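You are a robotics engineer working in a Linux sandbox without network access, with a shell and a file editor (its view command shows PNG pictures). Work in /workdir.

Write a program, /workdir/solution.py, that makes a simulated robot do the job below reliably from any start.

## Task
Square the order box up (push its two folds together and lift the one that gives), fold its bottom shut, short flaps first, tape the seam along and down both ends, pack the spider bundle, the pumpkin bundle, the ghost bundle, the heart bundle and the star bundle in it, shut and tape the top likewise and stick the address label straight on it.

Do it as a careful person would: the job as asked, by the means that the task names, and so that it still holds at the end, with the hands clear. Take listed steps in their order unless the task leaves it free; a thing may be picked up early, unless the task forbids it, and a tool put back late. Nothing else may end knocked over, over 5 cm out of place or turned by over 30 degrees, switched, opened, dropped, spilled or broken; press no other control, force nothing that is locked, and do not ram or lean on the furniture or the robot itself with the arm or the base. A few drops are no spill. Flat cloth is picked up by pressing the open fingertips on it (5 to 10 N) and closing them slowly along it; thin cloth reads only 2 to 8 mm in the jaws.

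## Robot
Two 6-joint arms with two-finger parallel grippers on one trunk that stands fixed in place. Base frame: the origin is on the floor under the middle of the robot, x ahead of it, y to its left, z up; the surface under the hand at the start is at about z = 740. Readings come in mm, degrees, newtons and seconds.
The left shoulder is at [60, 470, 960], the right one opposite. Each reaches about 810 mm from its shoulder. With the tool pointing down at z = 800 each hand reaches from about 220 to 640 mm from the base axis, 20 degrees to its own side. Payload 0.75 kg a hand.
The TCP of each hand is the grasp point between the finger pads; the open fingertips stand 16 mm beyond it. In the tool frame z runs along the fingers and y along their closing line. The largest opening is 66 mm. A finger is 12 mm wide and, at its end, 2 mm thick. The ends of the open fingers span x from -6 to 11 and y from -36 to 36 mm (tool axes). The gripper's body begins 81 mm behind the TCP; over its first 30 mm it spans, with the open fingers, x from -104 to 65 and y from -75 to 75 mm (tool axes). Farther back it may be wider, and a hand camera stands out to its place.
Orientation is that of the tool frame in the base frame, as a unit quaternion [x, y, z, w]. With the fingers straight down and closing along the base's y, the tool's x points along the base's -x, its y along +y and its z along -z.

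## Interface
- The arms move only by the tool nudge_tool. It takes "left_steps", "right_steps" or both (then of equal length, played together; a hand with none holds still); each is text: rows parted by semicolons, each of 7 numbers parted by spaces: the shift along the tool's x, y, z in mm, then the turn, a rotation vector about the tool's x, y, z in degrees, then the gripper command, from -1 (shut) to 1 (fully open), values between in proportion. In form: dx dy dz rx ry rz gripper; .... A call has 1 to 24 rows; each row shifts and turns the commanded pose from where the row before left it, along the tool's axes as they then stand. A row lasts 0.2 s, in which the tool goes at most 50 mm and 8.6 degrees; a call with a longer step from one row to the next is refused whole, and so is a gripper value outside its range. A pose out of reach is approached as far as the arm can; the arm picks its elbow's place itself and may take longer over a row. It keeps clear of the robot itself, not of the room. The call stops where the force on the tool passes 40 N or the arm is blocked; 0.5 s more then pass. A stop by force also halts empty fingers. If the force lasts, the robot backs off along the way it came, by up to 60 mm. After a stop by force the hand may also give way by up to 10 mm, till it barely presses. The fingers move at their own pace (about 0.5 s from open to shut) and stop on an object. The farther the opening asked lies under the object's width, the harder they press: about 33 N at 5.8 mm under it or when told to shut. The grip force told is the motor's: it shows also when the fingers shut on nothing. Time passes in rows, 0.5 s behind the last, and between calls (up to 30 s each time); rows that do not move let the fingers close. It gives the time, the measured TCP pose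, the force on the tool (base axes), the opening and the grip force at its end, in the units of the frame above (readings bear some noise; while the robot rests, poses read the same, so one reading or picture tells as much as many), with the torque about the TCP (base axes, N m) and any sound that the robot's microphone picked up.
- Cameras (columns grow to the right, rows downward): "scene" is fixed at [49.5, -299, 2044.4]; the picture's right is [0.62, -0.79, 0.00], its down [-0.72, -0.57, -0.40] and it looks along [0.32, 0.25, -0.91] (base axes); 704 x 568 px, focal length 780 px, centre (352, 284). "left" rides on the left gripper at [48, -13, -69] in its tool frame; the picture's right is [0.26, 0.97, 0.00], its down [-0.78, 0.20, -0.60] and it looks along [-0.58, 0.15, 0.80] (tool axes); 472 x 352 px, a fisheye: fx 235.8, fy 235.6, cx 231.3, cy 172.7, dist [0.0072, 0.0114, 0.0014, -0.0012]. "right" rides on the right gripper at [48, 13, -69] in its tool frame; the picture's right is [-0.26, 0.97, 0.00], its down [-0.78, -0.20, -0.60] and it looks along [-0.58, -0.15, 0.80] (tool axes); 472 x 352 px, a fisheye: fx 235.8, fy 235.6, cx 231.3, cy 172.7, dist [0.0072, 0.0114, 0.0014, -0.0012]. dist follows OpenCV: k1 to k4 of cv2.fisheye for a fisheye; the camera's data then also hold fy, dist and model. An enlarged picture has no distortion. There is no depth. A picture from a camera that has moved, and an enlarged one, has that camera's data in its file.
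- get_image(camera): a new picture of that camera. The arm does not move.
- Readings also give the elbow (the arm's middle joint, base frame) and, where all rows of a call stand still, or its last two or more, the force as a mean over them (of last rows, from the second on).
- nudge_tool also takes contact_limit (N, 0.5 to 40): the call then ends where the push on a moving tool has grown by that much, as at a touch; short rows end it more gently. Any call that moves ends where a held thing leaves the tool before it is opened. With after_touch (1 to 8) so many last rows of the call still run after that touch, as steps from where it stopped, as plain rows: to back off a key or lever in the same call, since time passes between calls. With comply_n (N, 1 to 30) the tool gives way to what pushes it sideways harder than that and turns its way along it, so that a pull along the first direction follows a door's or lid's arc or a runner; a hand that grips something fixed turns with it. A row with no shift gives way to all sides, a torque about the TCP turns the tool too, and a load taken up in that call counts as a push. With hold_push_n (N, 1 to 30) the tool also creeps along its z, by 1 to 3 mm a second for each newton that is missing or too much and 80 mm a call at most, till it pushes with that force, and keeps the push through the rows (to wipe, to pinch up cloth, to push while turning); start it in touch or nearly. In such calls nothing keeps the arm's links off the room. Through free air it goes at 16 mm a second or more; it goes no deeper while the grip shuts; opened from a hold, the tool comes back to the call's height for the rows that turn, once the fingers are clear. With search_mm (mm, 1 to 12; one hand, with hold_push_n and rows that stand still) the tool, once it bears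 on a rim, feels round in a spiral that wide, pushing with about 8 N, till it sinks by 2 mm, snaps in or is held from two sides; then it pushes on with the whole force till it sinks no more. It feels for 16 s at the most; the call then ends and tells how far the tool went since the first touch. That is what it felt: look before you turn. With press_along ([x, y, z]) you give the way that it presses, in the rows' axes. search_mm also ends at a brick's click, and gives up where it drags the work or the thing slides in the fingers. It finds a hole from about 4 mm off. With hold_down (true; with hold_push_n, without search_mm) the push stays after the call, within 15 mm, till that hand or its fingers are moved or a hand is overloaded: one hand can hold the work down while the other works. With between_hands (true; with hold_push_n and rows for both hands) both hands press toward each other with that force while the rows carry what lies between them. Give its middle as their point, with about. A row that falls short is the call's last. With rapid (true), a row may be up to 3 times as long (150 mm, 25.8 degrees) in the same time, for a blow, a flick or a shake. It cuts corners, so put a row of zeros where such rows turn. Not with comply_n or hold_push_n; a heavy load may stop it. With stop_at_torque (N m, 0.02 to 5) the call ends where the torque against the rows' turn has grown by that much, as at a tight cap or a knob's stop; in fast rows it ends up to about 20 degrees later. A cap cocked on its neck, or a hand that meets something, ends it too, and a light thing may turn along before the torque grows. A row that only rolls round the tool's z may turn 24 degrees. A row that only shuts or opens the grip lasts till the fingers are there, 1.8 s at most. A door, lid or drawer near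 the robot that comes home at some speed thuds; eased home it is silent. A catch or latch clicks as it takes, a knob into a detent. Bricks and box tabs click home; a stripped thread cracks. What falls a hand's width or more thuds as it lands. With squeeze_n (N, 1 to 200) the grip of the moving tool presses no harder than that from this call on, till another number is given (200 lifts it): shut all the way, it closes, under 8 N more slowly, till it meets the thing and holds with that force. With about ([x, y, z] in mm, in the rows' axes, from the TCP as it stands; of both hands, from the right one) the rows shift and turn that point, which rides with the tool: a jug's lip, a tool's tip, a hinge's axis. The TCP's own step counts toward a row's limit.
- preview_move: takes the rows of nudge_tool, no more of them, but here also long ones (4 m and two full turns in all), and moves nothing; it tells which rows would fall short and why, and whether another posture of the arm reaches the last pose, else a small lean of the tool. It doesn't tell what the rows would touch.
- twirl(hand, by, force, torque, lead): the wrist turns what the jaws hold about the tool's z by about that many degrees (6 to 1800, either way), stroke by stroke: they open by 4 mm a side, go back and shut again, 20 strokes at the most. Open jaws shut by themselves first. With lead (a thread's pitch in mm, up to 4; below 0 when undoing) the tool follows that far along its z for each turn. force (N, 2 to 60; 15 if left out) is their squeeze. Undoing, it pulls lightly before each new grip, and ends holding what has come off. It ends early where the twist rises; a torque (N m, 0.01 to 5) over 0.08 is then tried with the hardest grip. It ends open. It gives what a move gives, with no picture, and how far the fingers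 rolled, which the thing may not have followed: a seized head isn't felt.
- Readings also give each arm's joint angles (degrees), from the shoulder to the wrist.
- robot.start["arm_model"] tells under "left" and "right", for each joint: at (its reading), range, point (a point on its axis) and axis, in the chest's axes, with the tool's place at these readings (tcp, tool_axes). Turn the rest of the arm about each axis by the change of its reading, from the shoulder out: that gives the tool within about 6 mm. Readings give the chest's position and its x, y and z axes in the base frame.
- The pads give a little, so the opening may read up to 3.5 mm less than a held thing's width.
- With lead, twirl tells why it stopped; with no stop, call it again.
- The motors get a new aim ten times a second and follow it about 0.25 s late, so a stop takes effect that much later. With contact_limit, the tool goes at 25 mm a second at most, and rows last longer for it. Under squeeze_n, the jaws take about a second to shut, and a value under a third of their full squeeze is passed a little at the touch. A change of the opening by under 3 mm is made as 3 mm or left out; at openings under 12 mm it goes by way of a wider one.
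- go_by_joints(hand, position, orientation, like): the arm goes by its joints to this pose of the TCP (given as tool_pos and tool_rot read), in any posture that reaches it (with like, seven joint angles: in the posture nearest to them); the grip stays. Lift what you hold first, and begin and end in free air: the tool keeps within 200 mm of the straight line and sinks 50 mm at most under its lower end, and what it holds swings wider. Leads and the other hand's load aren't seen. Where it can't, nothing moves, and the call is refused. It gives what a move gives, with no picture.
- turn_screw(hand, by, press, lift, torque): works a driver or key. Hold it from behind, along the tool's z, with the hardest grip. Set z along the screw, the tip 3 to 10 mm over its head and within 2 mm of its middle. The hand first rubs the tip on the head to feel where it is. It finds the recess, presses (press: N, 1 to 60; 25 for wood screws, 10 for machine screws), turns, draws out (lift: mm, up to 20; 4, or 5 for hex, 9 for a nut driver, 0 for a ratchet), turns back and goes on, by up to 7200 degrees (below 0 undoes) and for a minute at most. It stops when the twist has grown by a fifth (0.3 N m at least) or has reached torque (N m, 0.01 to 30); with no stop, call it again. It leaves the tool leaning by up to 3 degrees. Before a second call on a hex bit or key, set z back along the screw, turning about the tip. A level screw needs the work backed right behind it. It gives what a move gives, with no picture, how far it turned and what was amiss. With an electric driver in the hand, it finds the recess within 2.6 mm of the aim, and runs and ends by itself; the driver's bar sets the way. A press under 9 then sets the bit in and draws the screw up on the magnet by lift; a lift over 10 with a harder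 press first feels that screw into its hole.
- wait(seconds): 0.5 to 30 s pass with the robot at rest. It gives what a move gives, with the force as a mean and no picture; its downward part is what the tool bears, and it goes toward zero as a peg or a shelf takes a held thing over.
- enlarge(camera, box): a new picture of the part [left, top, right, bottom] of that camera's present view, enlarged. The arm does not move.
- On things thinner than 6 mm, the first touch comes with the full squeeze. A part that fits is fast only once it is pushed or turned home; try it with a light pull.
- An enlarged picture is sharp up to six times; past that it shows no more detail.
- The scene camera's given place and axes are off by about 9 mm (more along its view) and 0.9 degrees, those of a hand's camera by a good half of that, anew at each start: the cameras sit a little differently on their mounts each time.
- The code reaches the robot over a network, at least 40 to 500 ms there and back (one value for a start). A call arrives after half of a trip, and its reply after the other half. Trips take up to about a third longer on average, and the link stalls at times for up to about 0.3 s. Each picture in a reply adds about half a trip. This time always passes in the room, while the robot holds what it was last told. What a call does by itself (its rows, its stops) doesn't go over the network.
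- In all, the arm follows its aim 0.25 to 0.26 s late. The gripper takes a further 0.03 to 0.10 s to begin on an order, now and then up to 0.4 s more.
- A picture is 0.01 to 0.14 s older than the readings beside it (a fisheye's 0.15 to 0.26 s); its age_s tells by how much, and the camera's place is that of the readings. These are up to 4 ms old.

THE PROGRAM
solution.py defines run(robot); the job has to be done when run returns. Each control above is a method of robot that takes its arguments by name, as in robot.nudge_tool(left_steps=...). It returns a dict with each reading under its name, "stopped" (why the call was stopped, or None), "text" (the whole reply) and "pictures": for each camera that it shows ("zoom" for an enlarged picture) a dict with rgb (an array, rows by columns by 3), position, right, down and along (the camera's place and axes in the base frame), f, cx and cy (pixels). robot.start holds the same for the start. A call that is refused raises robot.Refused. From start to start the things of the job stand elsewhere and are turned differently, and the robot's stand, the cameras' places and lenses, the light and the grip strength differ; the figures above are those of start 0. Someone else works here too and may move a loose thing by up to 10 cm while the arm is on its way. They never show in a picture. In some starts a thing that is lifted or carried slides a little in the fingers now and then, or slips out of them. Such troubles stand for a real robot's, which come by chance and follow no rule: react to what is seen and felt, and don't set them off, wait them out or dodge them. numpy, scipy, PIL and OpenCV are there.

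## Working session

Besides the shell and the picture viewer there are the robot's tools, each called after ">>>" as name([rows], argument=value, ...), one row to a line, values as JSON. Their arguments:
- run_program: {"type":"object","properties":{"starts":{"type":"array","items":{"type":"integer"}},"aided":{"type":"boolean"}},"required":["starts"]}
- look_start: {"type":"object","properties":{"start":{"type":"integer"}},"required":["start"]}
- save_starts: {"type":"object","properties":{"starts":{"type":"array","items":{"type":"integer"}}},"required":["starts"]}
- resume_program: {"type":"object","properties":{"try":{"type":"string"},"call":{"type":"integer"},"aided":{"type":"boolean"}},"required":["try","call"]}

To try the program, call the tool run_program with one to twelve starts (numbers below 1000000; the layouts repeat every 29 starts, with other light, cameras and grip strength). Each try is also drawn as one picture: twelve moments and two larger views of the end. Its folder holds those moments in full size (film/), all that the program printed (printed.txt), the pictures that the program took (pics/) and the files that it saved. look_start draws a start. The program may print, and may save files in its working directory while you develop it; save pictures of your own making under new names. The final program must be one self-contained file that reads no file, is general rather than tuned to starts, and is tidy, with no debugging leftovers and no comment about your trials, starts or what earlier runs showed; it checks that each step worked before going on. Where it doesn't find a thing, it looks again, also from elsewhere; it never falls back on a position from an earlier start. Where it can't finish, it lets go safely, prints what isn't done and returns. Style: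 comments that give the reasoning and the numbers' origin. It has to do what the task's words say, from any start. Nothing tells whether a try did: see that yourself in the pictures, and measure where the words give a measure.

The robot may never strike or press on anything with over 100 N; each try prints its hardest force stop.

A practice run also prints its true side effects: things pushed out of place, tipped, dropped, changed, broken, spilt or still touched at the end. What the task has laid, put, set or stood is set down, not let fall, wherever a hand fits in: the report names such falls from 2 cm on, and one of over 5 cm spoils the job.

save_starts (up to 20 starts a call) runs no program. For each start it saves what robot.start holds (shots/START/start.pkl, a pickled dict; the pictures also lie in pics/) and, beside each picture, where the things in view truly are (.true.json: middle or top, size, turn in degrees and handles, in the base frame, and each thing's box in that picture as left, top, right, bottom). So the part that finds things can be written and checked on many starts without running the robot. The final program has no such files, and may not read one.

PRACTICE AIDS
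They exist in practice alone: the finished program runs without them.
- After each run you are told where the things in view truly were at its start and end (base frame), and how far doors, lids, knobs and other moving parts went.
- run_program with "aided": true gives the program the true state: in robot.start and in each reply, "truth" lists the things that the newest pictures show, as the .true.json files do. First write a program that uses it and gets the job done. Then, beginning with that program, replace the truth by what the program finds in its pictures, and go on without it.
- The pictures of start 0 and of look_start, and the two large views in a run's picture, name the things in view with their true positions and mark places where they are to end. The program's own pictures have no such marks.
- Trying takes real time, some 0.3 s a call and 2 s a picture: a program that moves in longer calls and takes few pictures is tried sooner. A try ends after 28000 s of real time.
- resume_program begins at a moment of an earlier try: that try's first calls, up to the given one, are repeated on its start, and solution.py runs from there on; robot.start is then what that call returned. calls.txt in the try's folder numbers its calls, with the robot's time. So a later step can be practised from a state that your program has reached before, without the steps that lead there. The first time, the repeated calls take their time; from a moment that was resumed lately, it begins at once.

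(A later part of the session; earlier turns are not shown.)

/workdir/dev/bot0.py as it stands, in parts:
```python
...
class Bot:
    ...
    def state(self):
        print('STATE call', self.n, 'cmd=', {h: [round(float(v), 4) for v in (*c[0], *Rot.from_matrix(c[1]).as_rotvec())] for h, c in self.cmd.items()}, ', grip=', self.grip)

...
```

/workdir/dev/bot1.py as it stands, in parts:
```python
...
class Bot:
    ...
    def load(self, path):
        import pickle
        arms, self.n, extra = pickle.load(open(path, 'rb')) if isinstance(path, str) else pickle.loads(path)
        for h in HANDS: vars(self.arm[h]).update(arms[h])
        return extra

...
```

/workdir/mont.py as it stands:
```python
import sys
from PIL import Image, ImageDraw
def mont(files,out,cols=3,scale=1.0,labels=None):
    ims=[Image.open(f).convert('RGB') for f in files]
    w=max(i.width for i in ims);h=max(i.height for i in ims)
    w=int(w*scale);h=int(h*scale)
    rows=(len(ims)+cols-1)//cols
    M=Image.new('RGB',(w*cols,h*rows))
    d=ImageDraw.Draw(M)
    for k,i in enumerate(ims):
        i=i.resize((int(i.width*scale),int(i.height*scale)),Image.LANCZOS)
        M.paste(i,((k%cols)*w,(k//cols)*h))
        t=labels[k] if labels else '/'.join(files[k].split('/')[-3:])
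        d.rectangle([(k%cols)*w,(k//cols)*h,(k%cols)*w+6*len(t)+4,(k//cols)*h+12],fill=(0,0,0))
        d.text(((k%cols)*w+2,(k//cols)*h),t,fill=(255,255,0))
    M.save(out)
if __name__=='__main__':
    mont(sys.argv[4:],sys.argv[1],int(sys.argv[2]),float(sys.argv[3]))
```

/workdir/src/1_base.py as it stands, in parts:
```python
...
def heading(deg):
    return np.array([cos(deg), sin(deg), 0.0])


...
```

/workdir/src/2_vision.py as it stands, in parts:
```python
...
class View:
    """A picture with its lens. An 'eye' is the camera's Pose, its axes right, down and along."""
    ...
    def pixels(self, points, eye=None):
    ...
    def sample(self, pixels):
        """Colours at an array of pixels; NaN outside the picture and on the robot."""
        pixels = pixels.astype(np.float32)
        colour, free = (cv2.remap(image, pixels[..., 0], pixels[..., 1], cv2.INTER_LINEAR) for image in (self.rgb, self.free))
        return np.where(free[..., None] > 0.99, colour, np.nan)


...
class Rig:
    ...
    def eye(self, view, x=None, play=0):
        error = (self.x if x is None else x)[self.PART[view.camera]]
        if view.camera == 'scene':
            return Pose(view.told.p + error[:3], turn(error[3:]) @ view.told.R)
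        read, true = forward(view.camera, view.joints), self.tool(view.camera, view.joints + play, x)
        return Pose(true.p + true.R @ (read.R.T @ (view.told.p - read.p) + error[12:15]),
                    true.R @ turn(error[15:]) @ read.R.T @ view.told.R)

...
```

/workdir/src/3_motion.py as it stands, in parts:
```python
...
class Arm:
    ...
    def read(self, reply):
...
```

```bash
cd /workdir; sed -n 290,520p src/6_job.py; cat dev/hooks.py; cat dev/off.py
```

```text
        self.see('left', 'right', 'scene', moved=(20, 8), shear=3, flaps=(3, 8, 3, 8))

    def fold_short_flaps(self, most=130):
        """Card springs back by some 55 degrees, so the flaps are pushed on into the box. Both go at once: one
        alone would slide the box."""
        begin = dict(zip(HANDS, self.box.flaps[[3, 1]]))
        self.to(**{hand: on_short_flap(self.top, hand, begin[hand], 18).moved(45 * Z) for hand in HANDS})
        self.see('left', 'right', moved=(4, 1))
        top = self.top
        self.go(**{hand: on_short_flap(top, hand, begin[hand], 12) for hand in HANDS})
        path = [{hand: on_short_flap(top, hand, begin[hand] + (40 - begin[hand]) * t) for hand in HANDS} for t in (0, 0.25, 0.5, 0.75)]
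        path += [{hand: on_short_flap(top, hand, angle) for hand in HANDS} for angle in range(40, most + 1, 10)]
        self.go(mm=6, touching=True, **both(path[:7]))
        peek()
        self.go(mm=6, touching=True, **both(path[7:]))
        peek()
        self.call('wait', seconds=20)
        self.go(mm=8, touching=True, **both([{hand: on_short_flap(top, hand, angle, 1) for hand in HANDS} for angle in range(most - 10, 59, -10)]))
        self.go(**{hand: on_short_flap(top, hand, 50, 25).moved(40 * Z) for hand in HANDS})
        self.box.flaps = np.array([0, 76, 0, 76.0])
        self.see('left', 'right', 'scene', moved=(20, 8), flaps=(3, 6, 3, 6))

    def fold_long_flaps(self):
        """The long flaps jam on short ones that stand up at all. So the right hand holds these down until the far
        flap lies over them, and then fetches the near one."""
        self.to(left=on_long_flap(self.top, 'left', 0, 50), right=between_short_flaps(self.top, 85, 33))
        self.see('left', 'right', 'scene', moved=(4, 1))
        top = self.top
        self.go(right=between_short_flaps(top, 60, 33))
        self.settle('right')
        self.go(mm=10, right=between_short_flaps(top, 1, 33))
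        self.grip(right=60)
        self.go(mm=5, touching=True, right=between_short_flaps(top, -15, 60))
        peek()
        self.go(left=on_long_flap(top, 'left', 0, 10))
        self.go(mm=5, touching=True, left=[on_long_flap(top, 'left', angle, force=force)
                                           for angle, force in ((3, 10), (10, 10), (20, 10), (30, 10), (42, 6))])
        peek()
        self.grip(right=33)
        self.go(mm=15, right=between_short_flaps(top, 100, 33).moved(-13 * top.e))
        self.box.flaps = np.array([0, 88, 42, 88.0])
        self.to(right=on_long_flap(top, 'right', 0, 35))
        self.go(right=on_long_flap(top, 'right', 0, 10))
        self.go(mm=5, touching=True, right=[on_long_flap(top, 'right', angle, force=10) for angle in (3, 10, 20, 30)])
        peek()
        self.go(mm=6, touching=True, **both([{hand: on_long_flap(top, hand, angle, force=5) for hand in HANDS} for angle in (50, 65, 80, 90)]))
        peek()
        self.call('wait', seconds=15)
        self.go(mm=10, touching=True, **{hand: on_long_flap(top, hand, 80, 70) for hand in HANDS})
        self.box.flaps = np.array([45, 88, 45, 88.0])
        self.see('left', 'right', 'scene', moved=(20, 8), flaps=(10, 2, 10, 2))

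    # ------------------------------------------------------------ taping

    def take_gun(self):
        arm = self.arm['right']
        self.to(right=at_handle(self.gun, 190).moved(-20 * heading(self.gun[2])).but(gap=54))
        self.go(right=arm.aim.but(R=arm.aim.R @ spin(1, 25)))
        view = self.view('right')
        self.gun = refine([view], HANDLE.plus(HUB), red_like, self.gun)
        shot(view, at_place(HANDLE.plus(HUB), self.gun)); log('gun', self.gun, true_thing('red tape gun'))
        self.go(right=[at_handle(self.gun, up) for up in (110, 55)])
        self.settle('right')
        self.go(mm=12, right=at_handle(self.gun))
        self.settle('right', mm=2)
        self.grip(right=0)
        self.go(mm=8, rest=3, touching=True, right=at_handle(self.gun, 110))
        self.go(mm=20, right=at_handle(self.gun, 320))
        self.hold_gun(HANGING)

    def hold_gun(self, grasp):
        arm, self.grasp = self.arm['right'], grasp
        arm.contact = grasp.p + grasp.R @ ROLLER
        arm.load = np.column_stack([grasp.p + GUN_BALLS[:, :3] @ grasp.R.T, GUN_BALLS[:, 3]])

    def see_gun(self, mm, deg):
        """Measure how the gun sits in the fingers. The left camera looks along the seam, the scene camera across it."""
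        arm, grasp = self.arm['right'], self.grasp
        tool, load, arm.load = arm.pose, arm.load, None
        views = [self.view('left', masked=()), self.view('scene', tool.p + tool.R @ arm.contact)]
        arm.load = load

        def changed(x):
            R = turn(x[3:]) @ grasp.R
            return Pose(grasp.p + x[:3] + (grasp.R - R) @ ROLLER / 4, R)

        def solids_at(x):
            return TAPE.placed(*changed(x)[:2]).placed(tool.p, tool.R)

        fit = fit_outline(views, solids_at, lambda x: [view.eye for view in views], tape_like, np.zeros(6),
                          np.diag([mm, mm / 2, mm, deg, deg, deg]) ** 2)
        [shot(view, solids_at(fit.x)) for view in views]; log('gunfit', fit.good, fit.points, '%.2f' % fit.share, fit.x)
        if fit.share > 0.3:
            self.hold_gun(changed(fit.x))
        log('roller', self.roller(), true_roller(self))
        return fit.good

    def roller(self):
        """Where the roller's axis is by the readings: (u, e, z) from the middle of the shut flaps' surface."""
        arm, top = self.arm['right'], self.top
        return (arm.pose.p + arm.pose.R @ arm.contact - top.at(0, 0, 1.5 * CARD)) @ np.column_stack([top.u, top.e, Z])

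    def hold_flaps(self):
        self.to(left=across_seam(self.top, 110))
        self.settle('left')
        self.see('left', 'scene', moved=(4, 1), flaps=(5, 1, 5, 1))
        top = self.top
        self.go(mm=8, touching=True, left=[across_seam(top, 60), across_seam(top, 0, 5), across_seam(top, 0, 17)])
        self.box.flaps = np.full(4, 90.0)
        self.see('left', 'scene', moved=(10, 4), flaps=1)

    def twist_gun(self, deg):
        """The handle has 6 degrees of play to either side in the fingers, which a push on the roller takes up."""
        R = self.grasp.R @ spin(2, deg + math.degrees(math.asin(self.grasp.R[1, 0])))
        self.hold_gun(Pose(self.grasp.p + (self.grasp.R - R) @ (32 * X), R))

    def roll(self, u, z, lean=8, push=(0, 0), skew=(0, 0)):
        """Bring the roller's axis there. The tape's pull and the joints' friction put it off by up to 15 mm, which
        the readings show, so the aim is corrected. Where the roller presses, the aim follows it instead: the push is
        right only if it is reckoned from where the card is met."""
        self.sounds = []
        pressed = np.array([push[0], 0, push[1]]) != 0
        self.sunk = self.sunk * pressed
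        for _ in range(3):
            top = self.top._replace(c=self.top.at(*(self.drift + self.sunk)))
            self.go(mm=6, deg=3, touching=True, right=with_roller(top, self.grasp, u, z, lean, push, skew))
            miss = self.roller() - [u, 0, z] - self.sunk
            self.drift = np.clip(self.drift - 0.7 * miss * ~pressed, -20, 20)
            self.sunk = np.clip(self.sunk + 0.7 * miss * pressed, -12, 12)
            if norm(miss * [1, 1.7, 1]) < 5:
                break
        log('roll', (u, z, lean, push), self.roller(), self.drift, self.sunk, true_roller(self), self.sounds)

    def tape_start(self):
        self.hold_gun(HANGING)
        self.drift = self.sunk = ZERO
        self.to(right=with_roller(self.top, self.grasp, 110, 70))
        self.go(right=with_roller(self.top, self.grasp, 100, 35))
        self.see_gun(9, 4)
        self.go(right=with_roller(self.top, self.grasp, 100, 28))
        self.see_gun(4, 2)
        self.go(right=[with_roller(self.top, self.grasp, *point) for point in ((150, 30), (145, -45, -6))])

    def tape_first(self):
        wall = HALF_LONG + CARD + ROLLER_RADIUS
        self.roll(wall + 10, -50, -6)
        self.twist_gun(6)
        for z in (-52, -28, -4):
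            self.roll(wall, z, 0, (-4, 0))
        self.roll(wall + 2, 28)
        self.roll(90, 28)
        self.see_gun(4, 3)
        for u in (88, 52):
            self.roll(u, 12, push=(0, -4.5))

    def tape_rest(self):
        top = self.top
        self.go(mm=10, touching=True, left=[across_seam(top, 0), across_seam(top, 45)])
        self.go(left=beside_seam(top, 40))
        self.go(mm=8, touching=True, left=[beside_seam(top, 0), beside_seam(top, 0, 17)])
        self.look('scene', moved=(6, 2), flaps=1)
        for u, lean in ((10, 8), (-30, 15), (-70, 25), (-102, 35)):
            self.roll(u, 12, lean, (0, -4.5))

    def tape_end(self):
        wall = HALF_LONG + CARD + ROLLER_RADIUS
        self.roll(-108, 26, 50)
        self.twist_gun(0)
        self.roll(-wall - 10, 18, 62)
        self.roll(-wall - 8, 2, 66)
        self.twist_gun(-6)
        for z in (-10, -30, -52):
            self.roll(-wall, z, 61, (4.5, 0))
        self.view('scene', self.top.c)

    def tape_cut(self):
        wall = HALF_LONG + CARD + ROLLER_RADIUS
        top = self.top
        for lean in (48, 38, 28):
            self.roll(-wall, -52, lean, (3, 0))
        self.roll(-wall - 30, -50, 30)
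        self.roll(-wall - 100, -10, 20)
        self.roll(-wall - 70, 70)
        self.go(mm=10, left=[beside_seam(top, 0), beside_seam(top, 60)])

    def put_gun_back(self):
        arm = self.arm['right']
        self.to(right=laying_gun(self.gun, HANG).moved(130 * Z).but(gap=0))
        self.go(mm=10, right=laying_gun(self.gun, HANG).moved(40 * Z))
        self.go(mm=6, touching=True, right=[laying_gun(self.gun, hang) for hang in np.linspace(HANG, 0, 7)])
        peek(); log('gun', self.gun, true_thing('red tape gun'))
        self.grip(right=54)
        arm.load, arm.contact = None, ZERO
        self.go(right=at_handle(self.gun, 130))
        peek(); log('gun', self.gun, true_thing('red tape gun'))
        self.look_from('left', self.top.at(-HALF_LONG, 0, -20), 170, steep=5)

    def take_corners(self, z, force):
        self.to(**at_corners(Site.of(self.place, z + 60), out=50))
        self.see('left', 'right', 'scene', moved=(6, 2), flaps=2)
        site = Site.of(self.place, z)
        self.go(**at_corners(site, out=20))
        self.settle(*HANDS, mm=3)
        self.go(mm=4, touching=True, rest=2, **both([at_corners(site), at_corners(site, force=force)]))

    def leave_corners(self, site, rolled, up):
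        self.go(mm=5, touching=True, **at_corners(site, rolled, 5))
        self.go(mm=12, **both([at_corners(site._replace(c=site.c + rise * Z), rolled, 35) for rise in (5, up)]))

    def turn_over(self):
        """Hold the box between both hands and roll it over in the air, where its flaps swing clear of all."""
        new = np.array([390, -200, -90.0])
        # The corners are taken about where the box balances, 99 mm up now and 70 mm up afterwards.
        self.take_corners(TABLE + 99, 10)
        peek()
        start, high, end = np.r_[self.place, TABLE + 99], np.array([385, -105, -60, 985.0]), np.r_[new + [0, 0, 2 * DIAGONAL], TABLE + 67]
        up = [(start + (high - start) * [t, t, t, min(1, 2 * t + 0.2)], 0) for t in np.linspace(0, 1, 9)]
        over = [(high, rolled) for rolled in range(10, 181, 10)]
        down = [(high + (end - high) * [t, t, t, 0.8 * t * t], 180) for t in np.linspace(0, 1, 9)[1:]] + [(end, 180)]
        for part in (up, over[:9], over[9:], down):
            self.go(mm=12, deg=4, touching=True, **both([at_corners(Site.of(at[:3], at[3]), rolled, force=13) for at, rolled in part]))
            peek()
        self.leave_corners(Site.of(end[:3], end[3]), 180, 130)
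        self.box.far_flaps, self.box.flaps, self.place = 90, np.zeros(4), new
        self.see('left', 'right', 'scene', moved=(20, 8), flaps=4)

    def steps(self):
        return [('find the things', self.survey), ('choose', self.choose_stand), ('room', self.make_room), ('square', self.square_up), ('stand', self.stand_up),
                ('lock', self.lock_square), ('short', self.fold_short_flaps), ('long', self.fold_long_flaps),
                ('gun', self.take_gun), ('hold', self.hold_flaps), ('t0', self.tape_start), ('t1', self.tape_first), ('t2', self.tape_rest), ('t3', self.tape_end),
                ('cut', self.tape_cut), ('back', self.put_gun_back), ('turn', self.turn_over)]


# ================================================================ development hooks
import pickle, glob, os, time, io, traceback
np.set_printoptions(precision=1, suppress=True, linewidth=220)
DEV = dict(stop=None, extra=None, overlay=False)
_G = globals()
class _P(pickle.Pickler):
    def persistent_id(s, o): return o.__name__ if isinstance(o, type) and _G.get(o.__name__) is o and o.__module__ == Pose.__module__ else None
class _U(pickle.Unpickler):
    def persistent_load(s, n): return _G[n]
def dump(o, f):
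    with open(f, 'wb') as h: _P(h).dump(o)
def undump(f): return _U(open(f, 'rb')).load()
def log(*a):
    with open('log.txt', 'a') as f: print(Spy.n, *a, file=f)
def say(*a):
    log(*a); print(Spy.n, *a)
class Spy:
    n = 0; truth = {}; last = None
    def __init__(s, robot):
        s.robot, s.start, s.Refused = robot, robot.start, robot.Refused
        s.take(robot.start)
    def take(s, r):
        if r.get('truth'): Spy.truth = {t['name']: t for t in r['truth']}
        Spy.last = r
    def __getattr__(s, name):
        def call(**kw):
            r = getattr(s.robot, name)(**kw); Spy.n += 1; s.take(r)
            for line in r['text'].split('\n'):
                if re.search(r'heard|short|stopped:|blocked|reach', line) and not line.startswith('stops so'): log('  !!', line[:200])
            if r['stopped']: log('  STOP', r['stopped'][:150])
            return r
        return call
def true_box():
    T = Spy.truth; A, B = [], []
    ang = ' '.join('%s=%.0f' % (''.join(w[0] for w in n.split()[2:3 if 'wall' in n else 4]), t['now']) for n, t in sorted(T.items()) if n.startswith('order box') and 'now' in t)
    if 'order box' not in T: return ang
    t = T['order box']
    return 'front %s yaw %s tilt %s %s' % (np.array(t['centre']), t['yaw'], t['tilt'], ang)
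def overlay(view, solids, name):
    im = np.clip(view.rgb, 0, 255).astype(np.uint8); im[view.free < 1, 2] //= 2
    line = outline_of(solids, view, view.eye, 5)
    for p in line.pixel: cv2.circle(im, tuple(p.round().astype(int)), 1, (0, 255, 0), -1)
    cv2.imwrite(name, im[..., ::-1])
_fit_box = fit_box
def fit_box(rig, box, views, *a, **kw):
    f = _fit_box(rig, box, views, *a, **kw); place = rig.x[42:]
    log('  fit', '+'.join(v.camera[0] for v in views), 'ok ' if f.good else 'BAD', f.points, '%.2f s%.0f' % (f.share, f.surprise), place, 'shear %.0f' % box.shear, box.flaps.round(),
        '| wall', box.panels(place).middle[0], '| true', true_box())
    for v in views: overlay(v, box.panels(place), 'fit_%03d_%s.jpg' % (Spy.n, v.camera[0]))
    return f
_play = Motion.play
def play(self, paths, touching):
    try: _play(self, paths, touching)
    finally:
        fr = [f.name for f in traceback.extract_stack() if f.name not in ('go', 'play', 'run', '<module>')][-2:]
        log('/'.join(fr), ' | '.join('%s %s err %s F %s w %.0f q %s' % (h[0], a.pose.p.round().astype(int), a.pose.p - a.aim.p, a.force.round().astype(int), a.width, a.q.round().astype(int)) for h, a in self.arm.items() if h in paths))
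Motion.play = play
def save(job, k):
    r = job.call('wait', seconds=0.5) if 'left_tool_pos' not in Spy.last else Spy.last
    dump(({n: v for n, v in vars(job).items() if n != 'robot'}, k, Spy.n, r['right_tool_pos']), 'state_%d_%.1f.pkl' % (Spy.n, r['time']))
def run(robot):
    spy, k = Spy(robot), 0
    if robot.start.get('time', 1) > 0.01:
        fs = [f for f in glob.glob('/workdir/runs/*/state_[0-9]*_*.[0-9].pkl') if abs(float(f.split('_')[-1][:-4]) - robot.start['time']) < 6]
        f = min(sorted(fs, reverse=True), key=lambda f: norm(np.array(undump(f)[3]) - robot.start['right_tool_pos']) + abs(float(f.split('_')[-1][:-4]) - robot.start['time']))
        state, k, Spy.n, p = undump(f)
        print('mismatch', np.array(p) - robot.start['right_tool_pos'], robot.start['time'])
        job = Job.__new__(Job); vars(job).update(state, robot=spy); say('resumed', f)
    else:
        job = Job(spy)
    _G['JOB'] = job; marks = []
    if DEV.get('first'): DEV['first'](job)
    for k, (name, step) in list(enumerate(job.steps()))[k:]:
        log('=====', k, name); t = time.time()
        try: step()
        except Exception as e:
            say('FAILED', name, repr(e), [(f.name, f.lineno) for f in traceback.extract_tb(e.__traceback__)][-4:]); break
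        save(job, k + 1); marks.append('%d@%d' % (k + 1, Spy.n))
        if k == DEV['stop']: break
    else: marks.append('DONE')
    if DEV['extra']: DEV['extra'](job)
    print(' '.join(marks))
def peek(tag=''):
    """truth only: a scene picture whose truth is logged"""
    if 'truth' in Spy.last:
        JOB.call('get_image', camera='scene'); log('  peek', tag, true_box())
def shot(view, solids):
    overlay(view, solids, 'fit_%03d_%s.jpg' % (Spy.n, view.camera[0]))
def true_thing(name):
    t = Spy.truth.get(name)
    return t and (t['centre'], t.get('handles'), t['yaw'], t['tilt'])
def true_roller(job):
    if 'truth' not in Spy.last: return ''
    JOB.call('get_image', camera='scene'); t = Spy.truth.get('red tape gun'); b = Spy.truth.get('order box')
    if not t or not b: return 'unseen'
    c, h = np.array(t['centre'], float), np.array(t['handles'][0], float)
    d = unit(c - h); gy = -job.arm['right'].pose.R[:, 1]; gz = unit(np.cross(d, gy)); gx = turn(-10.3 * gz) @ d
    r = c + 141.5 * gx - 50.5 * np.cross(gz, gx)
    top = job.top; u = heading(b['yaw']); u = u * np.sign(u @ top.u); e = np.cross(Z, u); m = np.array(b['centre']); m = m + 76.75 * e * np.sign((top.c - m) @ e) + 48 * Z
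    return 'true %s boxoff %s' % ((r - m) @ np.column_stack([u, e, Z]), (m - top.c - 5.25 * Z) @ np.column_stack([u, e, Z]))
"""offline helpers: load the src modules into this namespace"""
import glob, pickle, sys, time
for f in sorted(glob.glob('/workdir/src/*.py')): exec(compile(open(f).read(), f, 'exec'))
np.set_printoptions(precision=1, suppress=True, linewidth=200)
import json
_G=globals()
class _U(pickle.Unpickler):
    def persistent_load(s,n): return _G[n]
def state(f):
    job=Job.__new__(Job); vars(job).update(_U(open(glob.glob(f)[0],'rb')).load()[0]); return job
def show(plan,gamma=0.7): return (255*np.clip(np.nan_to_num(plan.rgb)/255,0,1)**gamma).astype(np.uint8)
def write(ims,cols,name='v/a.png'):
    h=max(i.shape[0] for i in ims); w=max(i.shape[1] for i in ims); ims=[np.pad(i,((0,h-i.shape[0]),(0,w-i.shape[1]),(0,0))) for i in ims]
    while len(ims)%cols: ims.append(ims[0]*0)
    cv2.imwrite('/workdir/'+name,np.vstack([np.hstack(ims[i:i+cols]) for i in range(0,len(ims),cols)])[...,::-1])
def shot(st):
    S=pickle.load(open(f'/workdir/shots/{st}/start.pkl','rb')); T={}
    for c in ('scene','left','right'): T.update({t['name']:t for t in json.load(open(f'/workdir/shots/{st}/pics/000_{c}.true.json'))['things']})
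    class R:
        start=S
        def get_image(s,camera): return dict(S,text='',pictures={camera:S['pictures'][camera]})
    return Job(R()),T
```

```bash
cd /workdir; python3 mont.py v/a.png 2 1.4 runs/067_start12/pics/362_left.png runs/067_start12/pics/364_left.png runs/067_start12/pics/366_zoom.png runs/067_start12/pics/367_zoom.png && echo ok
```

```text
ok
```

View /workdir/v/a.png

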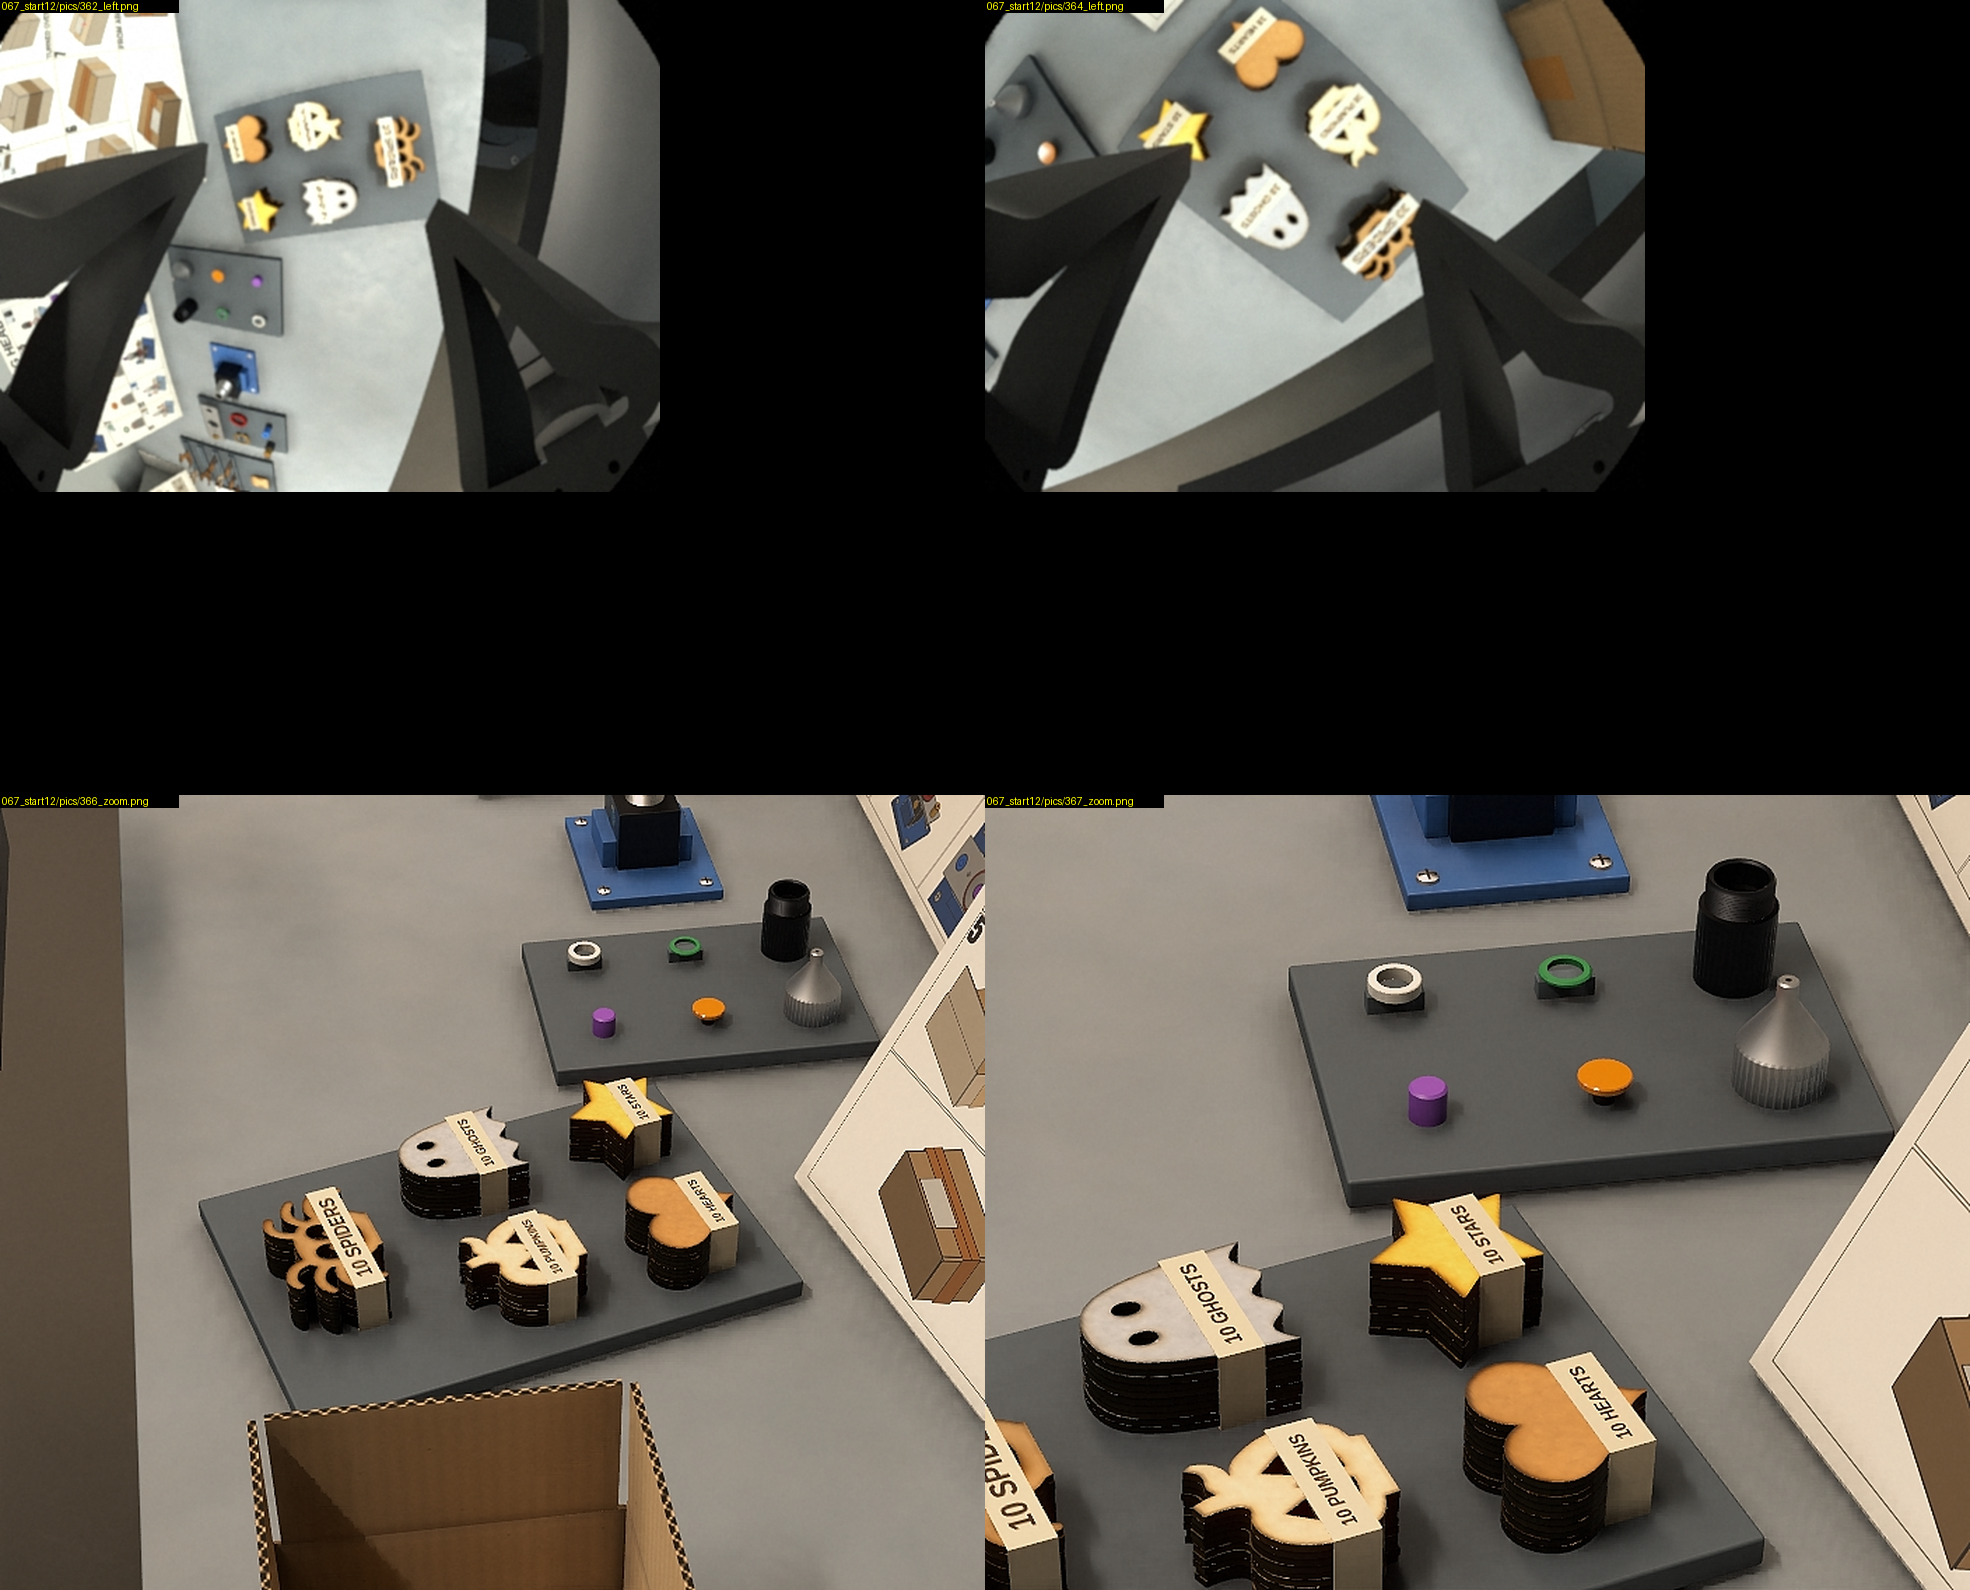

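```bash
cd /workdir; cat runs/067_start12/pics/366_zoom.json; echo; python3 - <<'E'
import json
for t in json.load(open('shots/12/pics/000_scene.true.json'))['things']:
    if 'bundle' in t['name'] or 'board' in t['name']: print(t)
E
ls runs/067_start12 runs/066_start12 | head -40; tail -3 runs/067_start12/calls.txt | cut -c1-200; stat -c '%y %n' runs/060_start12/* | sort | sed -n '1p;$p'
```

```text
{"position": [341.2, -663.0, 1479.1], "right": [0.9853, -0.171, 0.0], "down": [-0.121, -0.6972, -0.7066], "along": [0.1209, 0.6962, -0.7076], "f": 1485.2, "cx": 406.2, "cy": 431.2, "age_s": 0.049}
{'name': 'spider bundle', 'centre': [350.0, 157.0, 769.0], 'size': [80.0, 55.0, 30.0], 'yaw': 104.0, 'tilt': 0, 'foot_top_z': [753.0, 784.0], 'box': [274, 233, 303, 266]}
{'name': 'pumpkin bundle', 'centre': [450.0, 133.0, 769.0], 'size': [55.0, 62.0, 30.0], 'yaw': 104.0, 'tilt': 0, 'foot_top_z': [753.0, 784.0], 'box': [321, 232, 357, 264]}
{'name': 'ghost bundle', 'centre': [428.0, 224.0, 769.0], 'size': [55.0, 65.0, 30.0], 'yaw': 104.0, 'tilt': 0, 'foot_top_z': [753.0, 784.0], 'box': [305, 203, 341, 235]}
{'name': 'heart bundle', 'centre': [543.0, 155.0, 769.0], 'size': [61.0, 55.0, 30.0], 'yaw': 104.0, 'tilt': 0, 'foot_top_z': [753.0, 784.0], 'box': [368, 221, 399, 254]}
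{'name': 'star bundle', 'centre': [520.0, 246.0, 769.0], 'size': [58.0, 55.0, 30.0], 'yaw': 104.0, 'tilt': 0, 'foot_top_z': [753.0, 784.0], 'box': [352, 195, 381, 224]}
{'name': 'order picking board', 'centre': [442.0, 179.0, 747.0], 'size': [190.0, 280.0, 14.0], 'yaw': 104.0, 'tilt': 0, 'foot_top_z': [740.0, 753.0], 'box': [250, 197, 417, 296]}
runs/066_start12:
calls.txt
film
film.png
fit_285_l.jpg
fit_285_r.jpg
fit_285_s.jpg
fit_305_l.jpg
fit_305_r.jpg
fit_305_s.jpg
log.txt
pics
printed.txt
solution.py
state_306_518.2.pkl

runs/067_start12:
calls.txt
film
film.png
log.txt
pics
printed.txt
solution.py
314 537.0 s nudge_tool
315 537.1 s enlarge
316 537.2 s enlarge
1970-01-01 00:00:00.000000000 +0000 runs/060_start12/calls.txt
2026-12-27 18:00:51.922257665 +0000 runs/060_start12/film
```

```bash
cd /workdir; cat > dev/b1.py <<'E'
exec(open('/workdir/dev/off.py').read())
def load(name,job):
    pic=json.load(open(name+'.json')); pic['rgb']=cv2.imread(name+'.png')[...,::-1]
    v=View('scene',pic); v.eye=job.rig.eye(v); return v
job=state('runs/066_start12/state_306*')
v=load('runs/067_start12/pics/366_zoom',job)
T=[t for t in json.load(open('shots/12/pics/000_scene.true.json'))['things'] if 'bundle' in t['name']]
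ims=[]
for t in T:
    g=np.arange(-50,50,0.25); a,b=np.meshgrid(g,-g)
    P=np.array([*t['centre'][:2],784])+a[...,None]*heading(t['yaw'])+b[...,None]*heading(t['yaw']+90)
    rgb=v.sample(v.pixels(P)); im=np.clip(rgb,0,255).astype(np.uint8).copy()
    m=(rgb[...,0]>125).astype(np.uint8); m=cv2.morphologyEx(m,cv2.MORPH_OPEN,np.ones((5,5)))
    cs,h=cv2.findContours(m,cv2.RETR_EXTERNAL,cv2.CHAIN_APPROX_NONE); c=max(cs,key=cv2.contourArea)
    p=cv2.approxPolyDP(c,5,True); cv2.polylines(im,[p],True,(0,255,0),1)
    q=p[:,0]*[0.25,-0.25]+[-50,50]; print(t['name'],q.min(0),q.max(0),len(q), np.median(rgb[m>0],0)); print(q.round().astype(int).tolist())
    for k in range(0,400,40): im[k,::4]=255; im[::4,k]=255
    ims.append(im)
write(ims,3)
E
python3 dev/b1.py
```

```text
spider bundle [-41.8 -29.8] [41.2 24.5] 46 [184.4 144.4 102.4]
[[-39, 6], [-38, 5], [-28, 7], [-20, 1], [-22, -1], [-32, 0], [-42, -5], [-42, -20], [-38, -23], [-34, -21], [-18, -22], [-12, -30], [12, -30], [18, -22], [37, -23], [41, -21], [40, -5], [28, -1], [20, -2], [18, 0], [25, 7], [37, 4], [37, 7], [29, 12], [22, 10], [17, 6], [12, 10], [14, 14], [18, 18], [26, 18], [27, 20], [25, 22], [16, 22], [8, 12], [-9, 12], [-15, 22], [-25, 24], [-29, 22], [-29, 20], [-23, 20], [-18, 18], [-14, 13], [-16, 9], [-18, 7], [-25, 11], [-32, 12]]
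pumpkin bundle [-30.  -33.5] [27.2 26.8] 22 [219.2 205.7 169.6]
[[20, 23], [15, 20], [6, 20], [3, 26], [-1, 27], [-4, 13], [-13, 14], [-18, 12], [-26, 6], [-30, -6], [-30, -20], [-16, -28], [-15, -33], [13, -34], [15, -29], [20, -26], [24, -22], [27, -22], [27, -6], [20, 6], [14, 12], [20, 17]]
ghost bundle [-27.8 -49.8] [49.8 50. ] 16 [148.1 148.2 149.2]
[[12, 50], [11, 27], [2, 29], [-9, 28], [-14, 24], [-20, 16], [-25, -4], [-28, -7], [-28, -31], [-20, -28], [-9, -35], [0, -28], [11, -36], [11, -50], [50, -50], [50, 50]]
heart bundle [-31.  -26.5] [28.2 25. ] 18 [184.3 137.9 126.3]
[[-30, 18], [-31, 7], [-25, -4], [-24, -20], [-7, -21], [-2, -26], [3, -21], [23, -21], [22, -4], [27, 3], [28, 12], [22, 22], [15, 25], [8, 24], [-2, 16], [-10, 24], [-18, 25], [-23, 24]]
star bundle [-28.2 -29.8] [27.8 22.8] 15 [142.8 141.5 133.2]
[[-28, 4], [-22, -5], [-22, -20], [-18, -23], [-18, -30], [-1, -23], [18, -29], [17, -23], [21, -21], [21, -6], [28, 3], [10, 8], [1, 23], [-2, 21], [-10, 8]]
```

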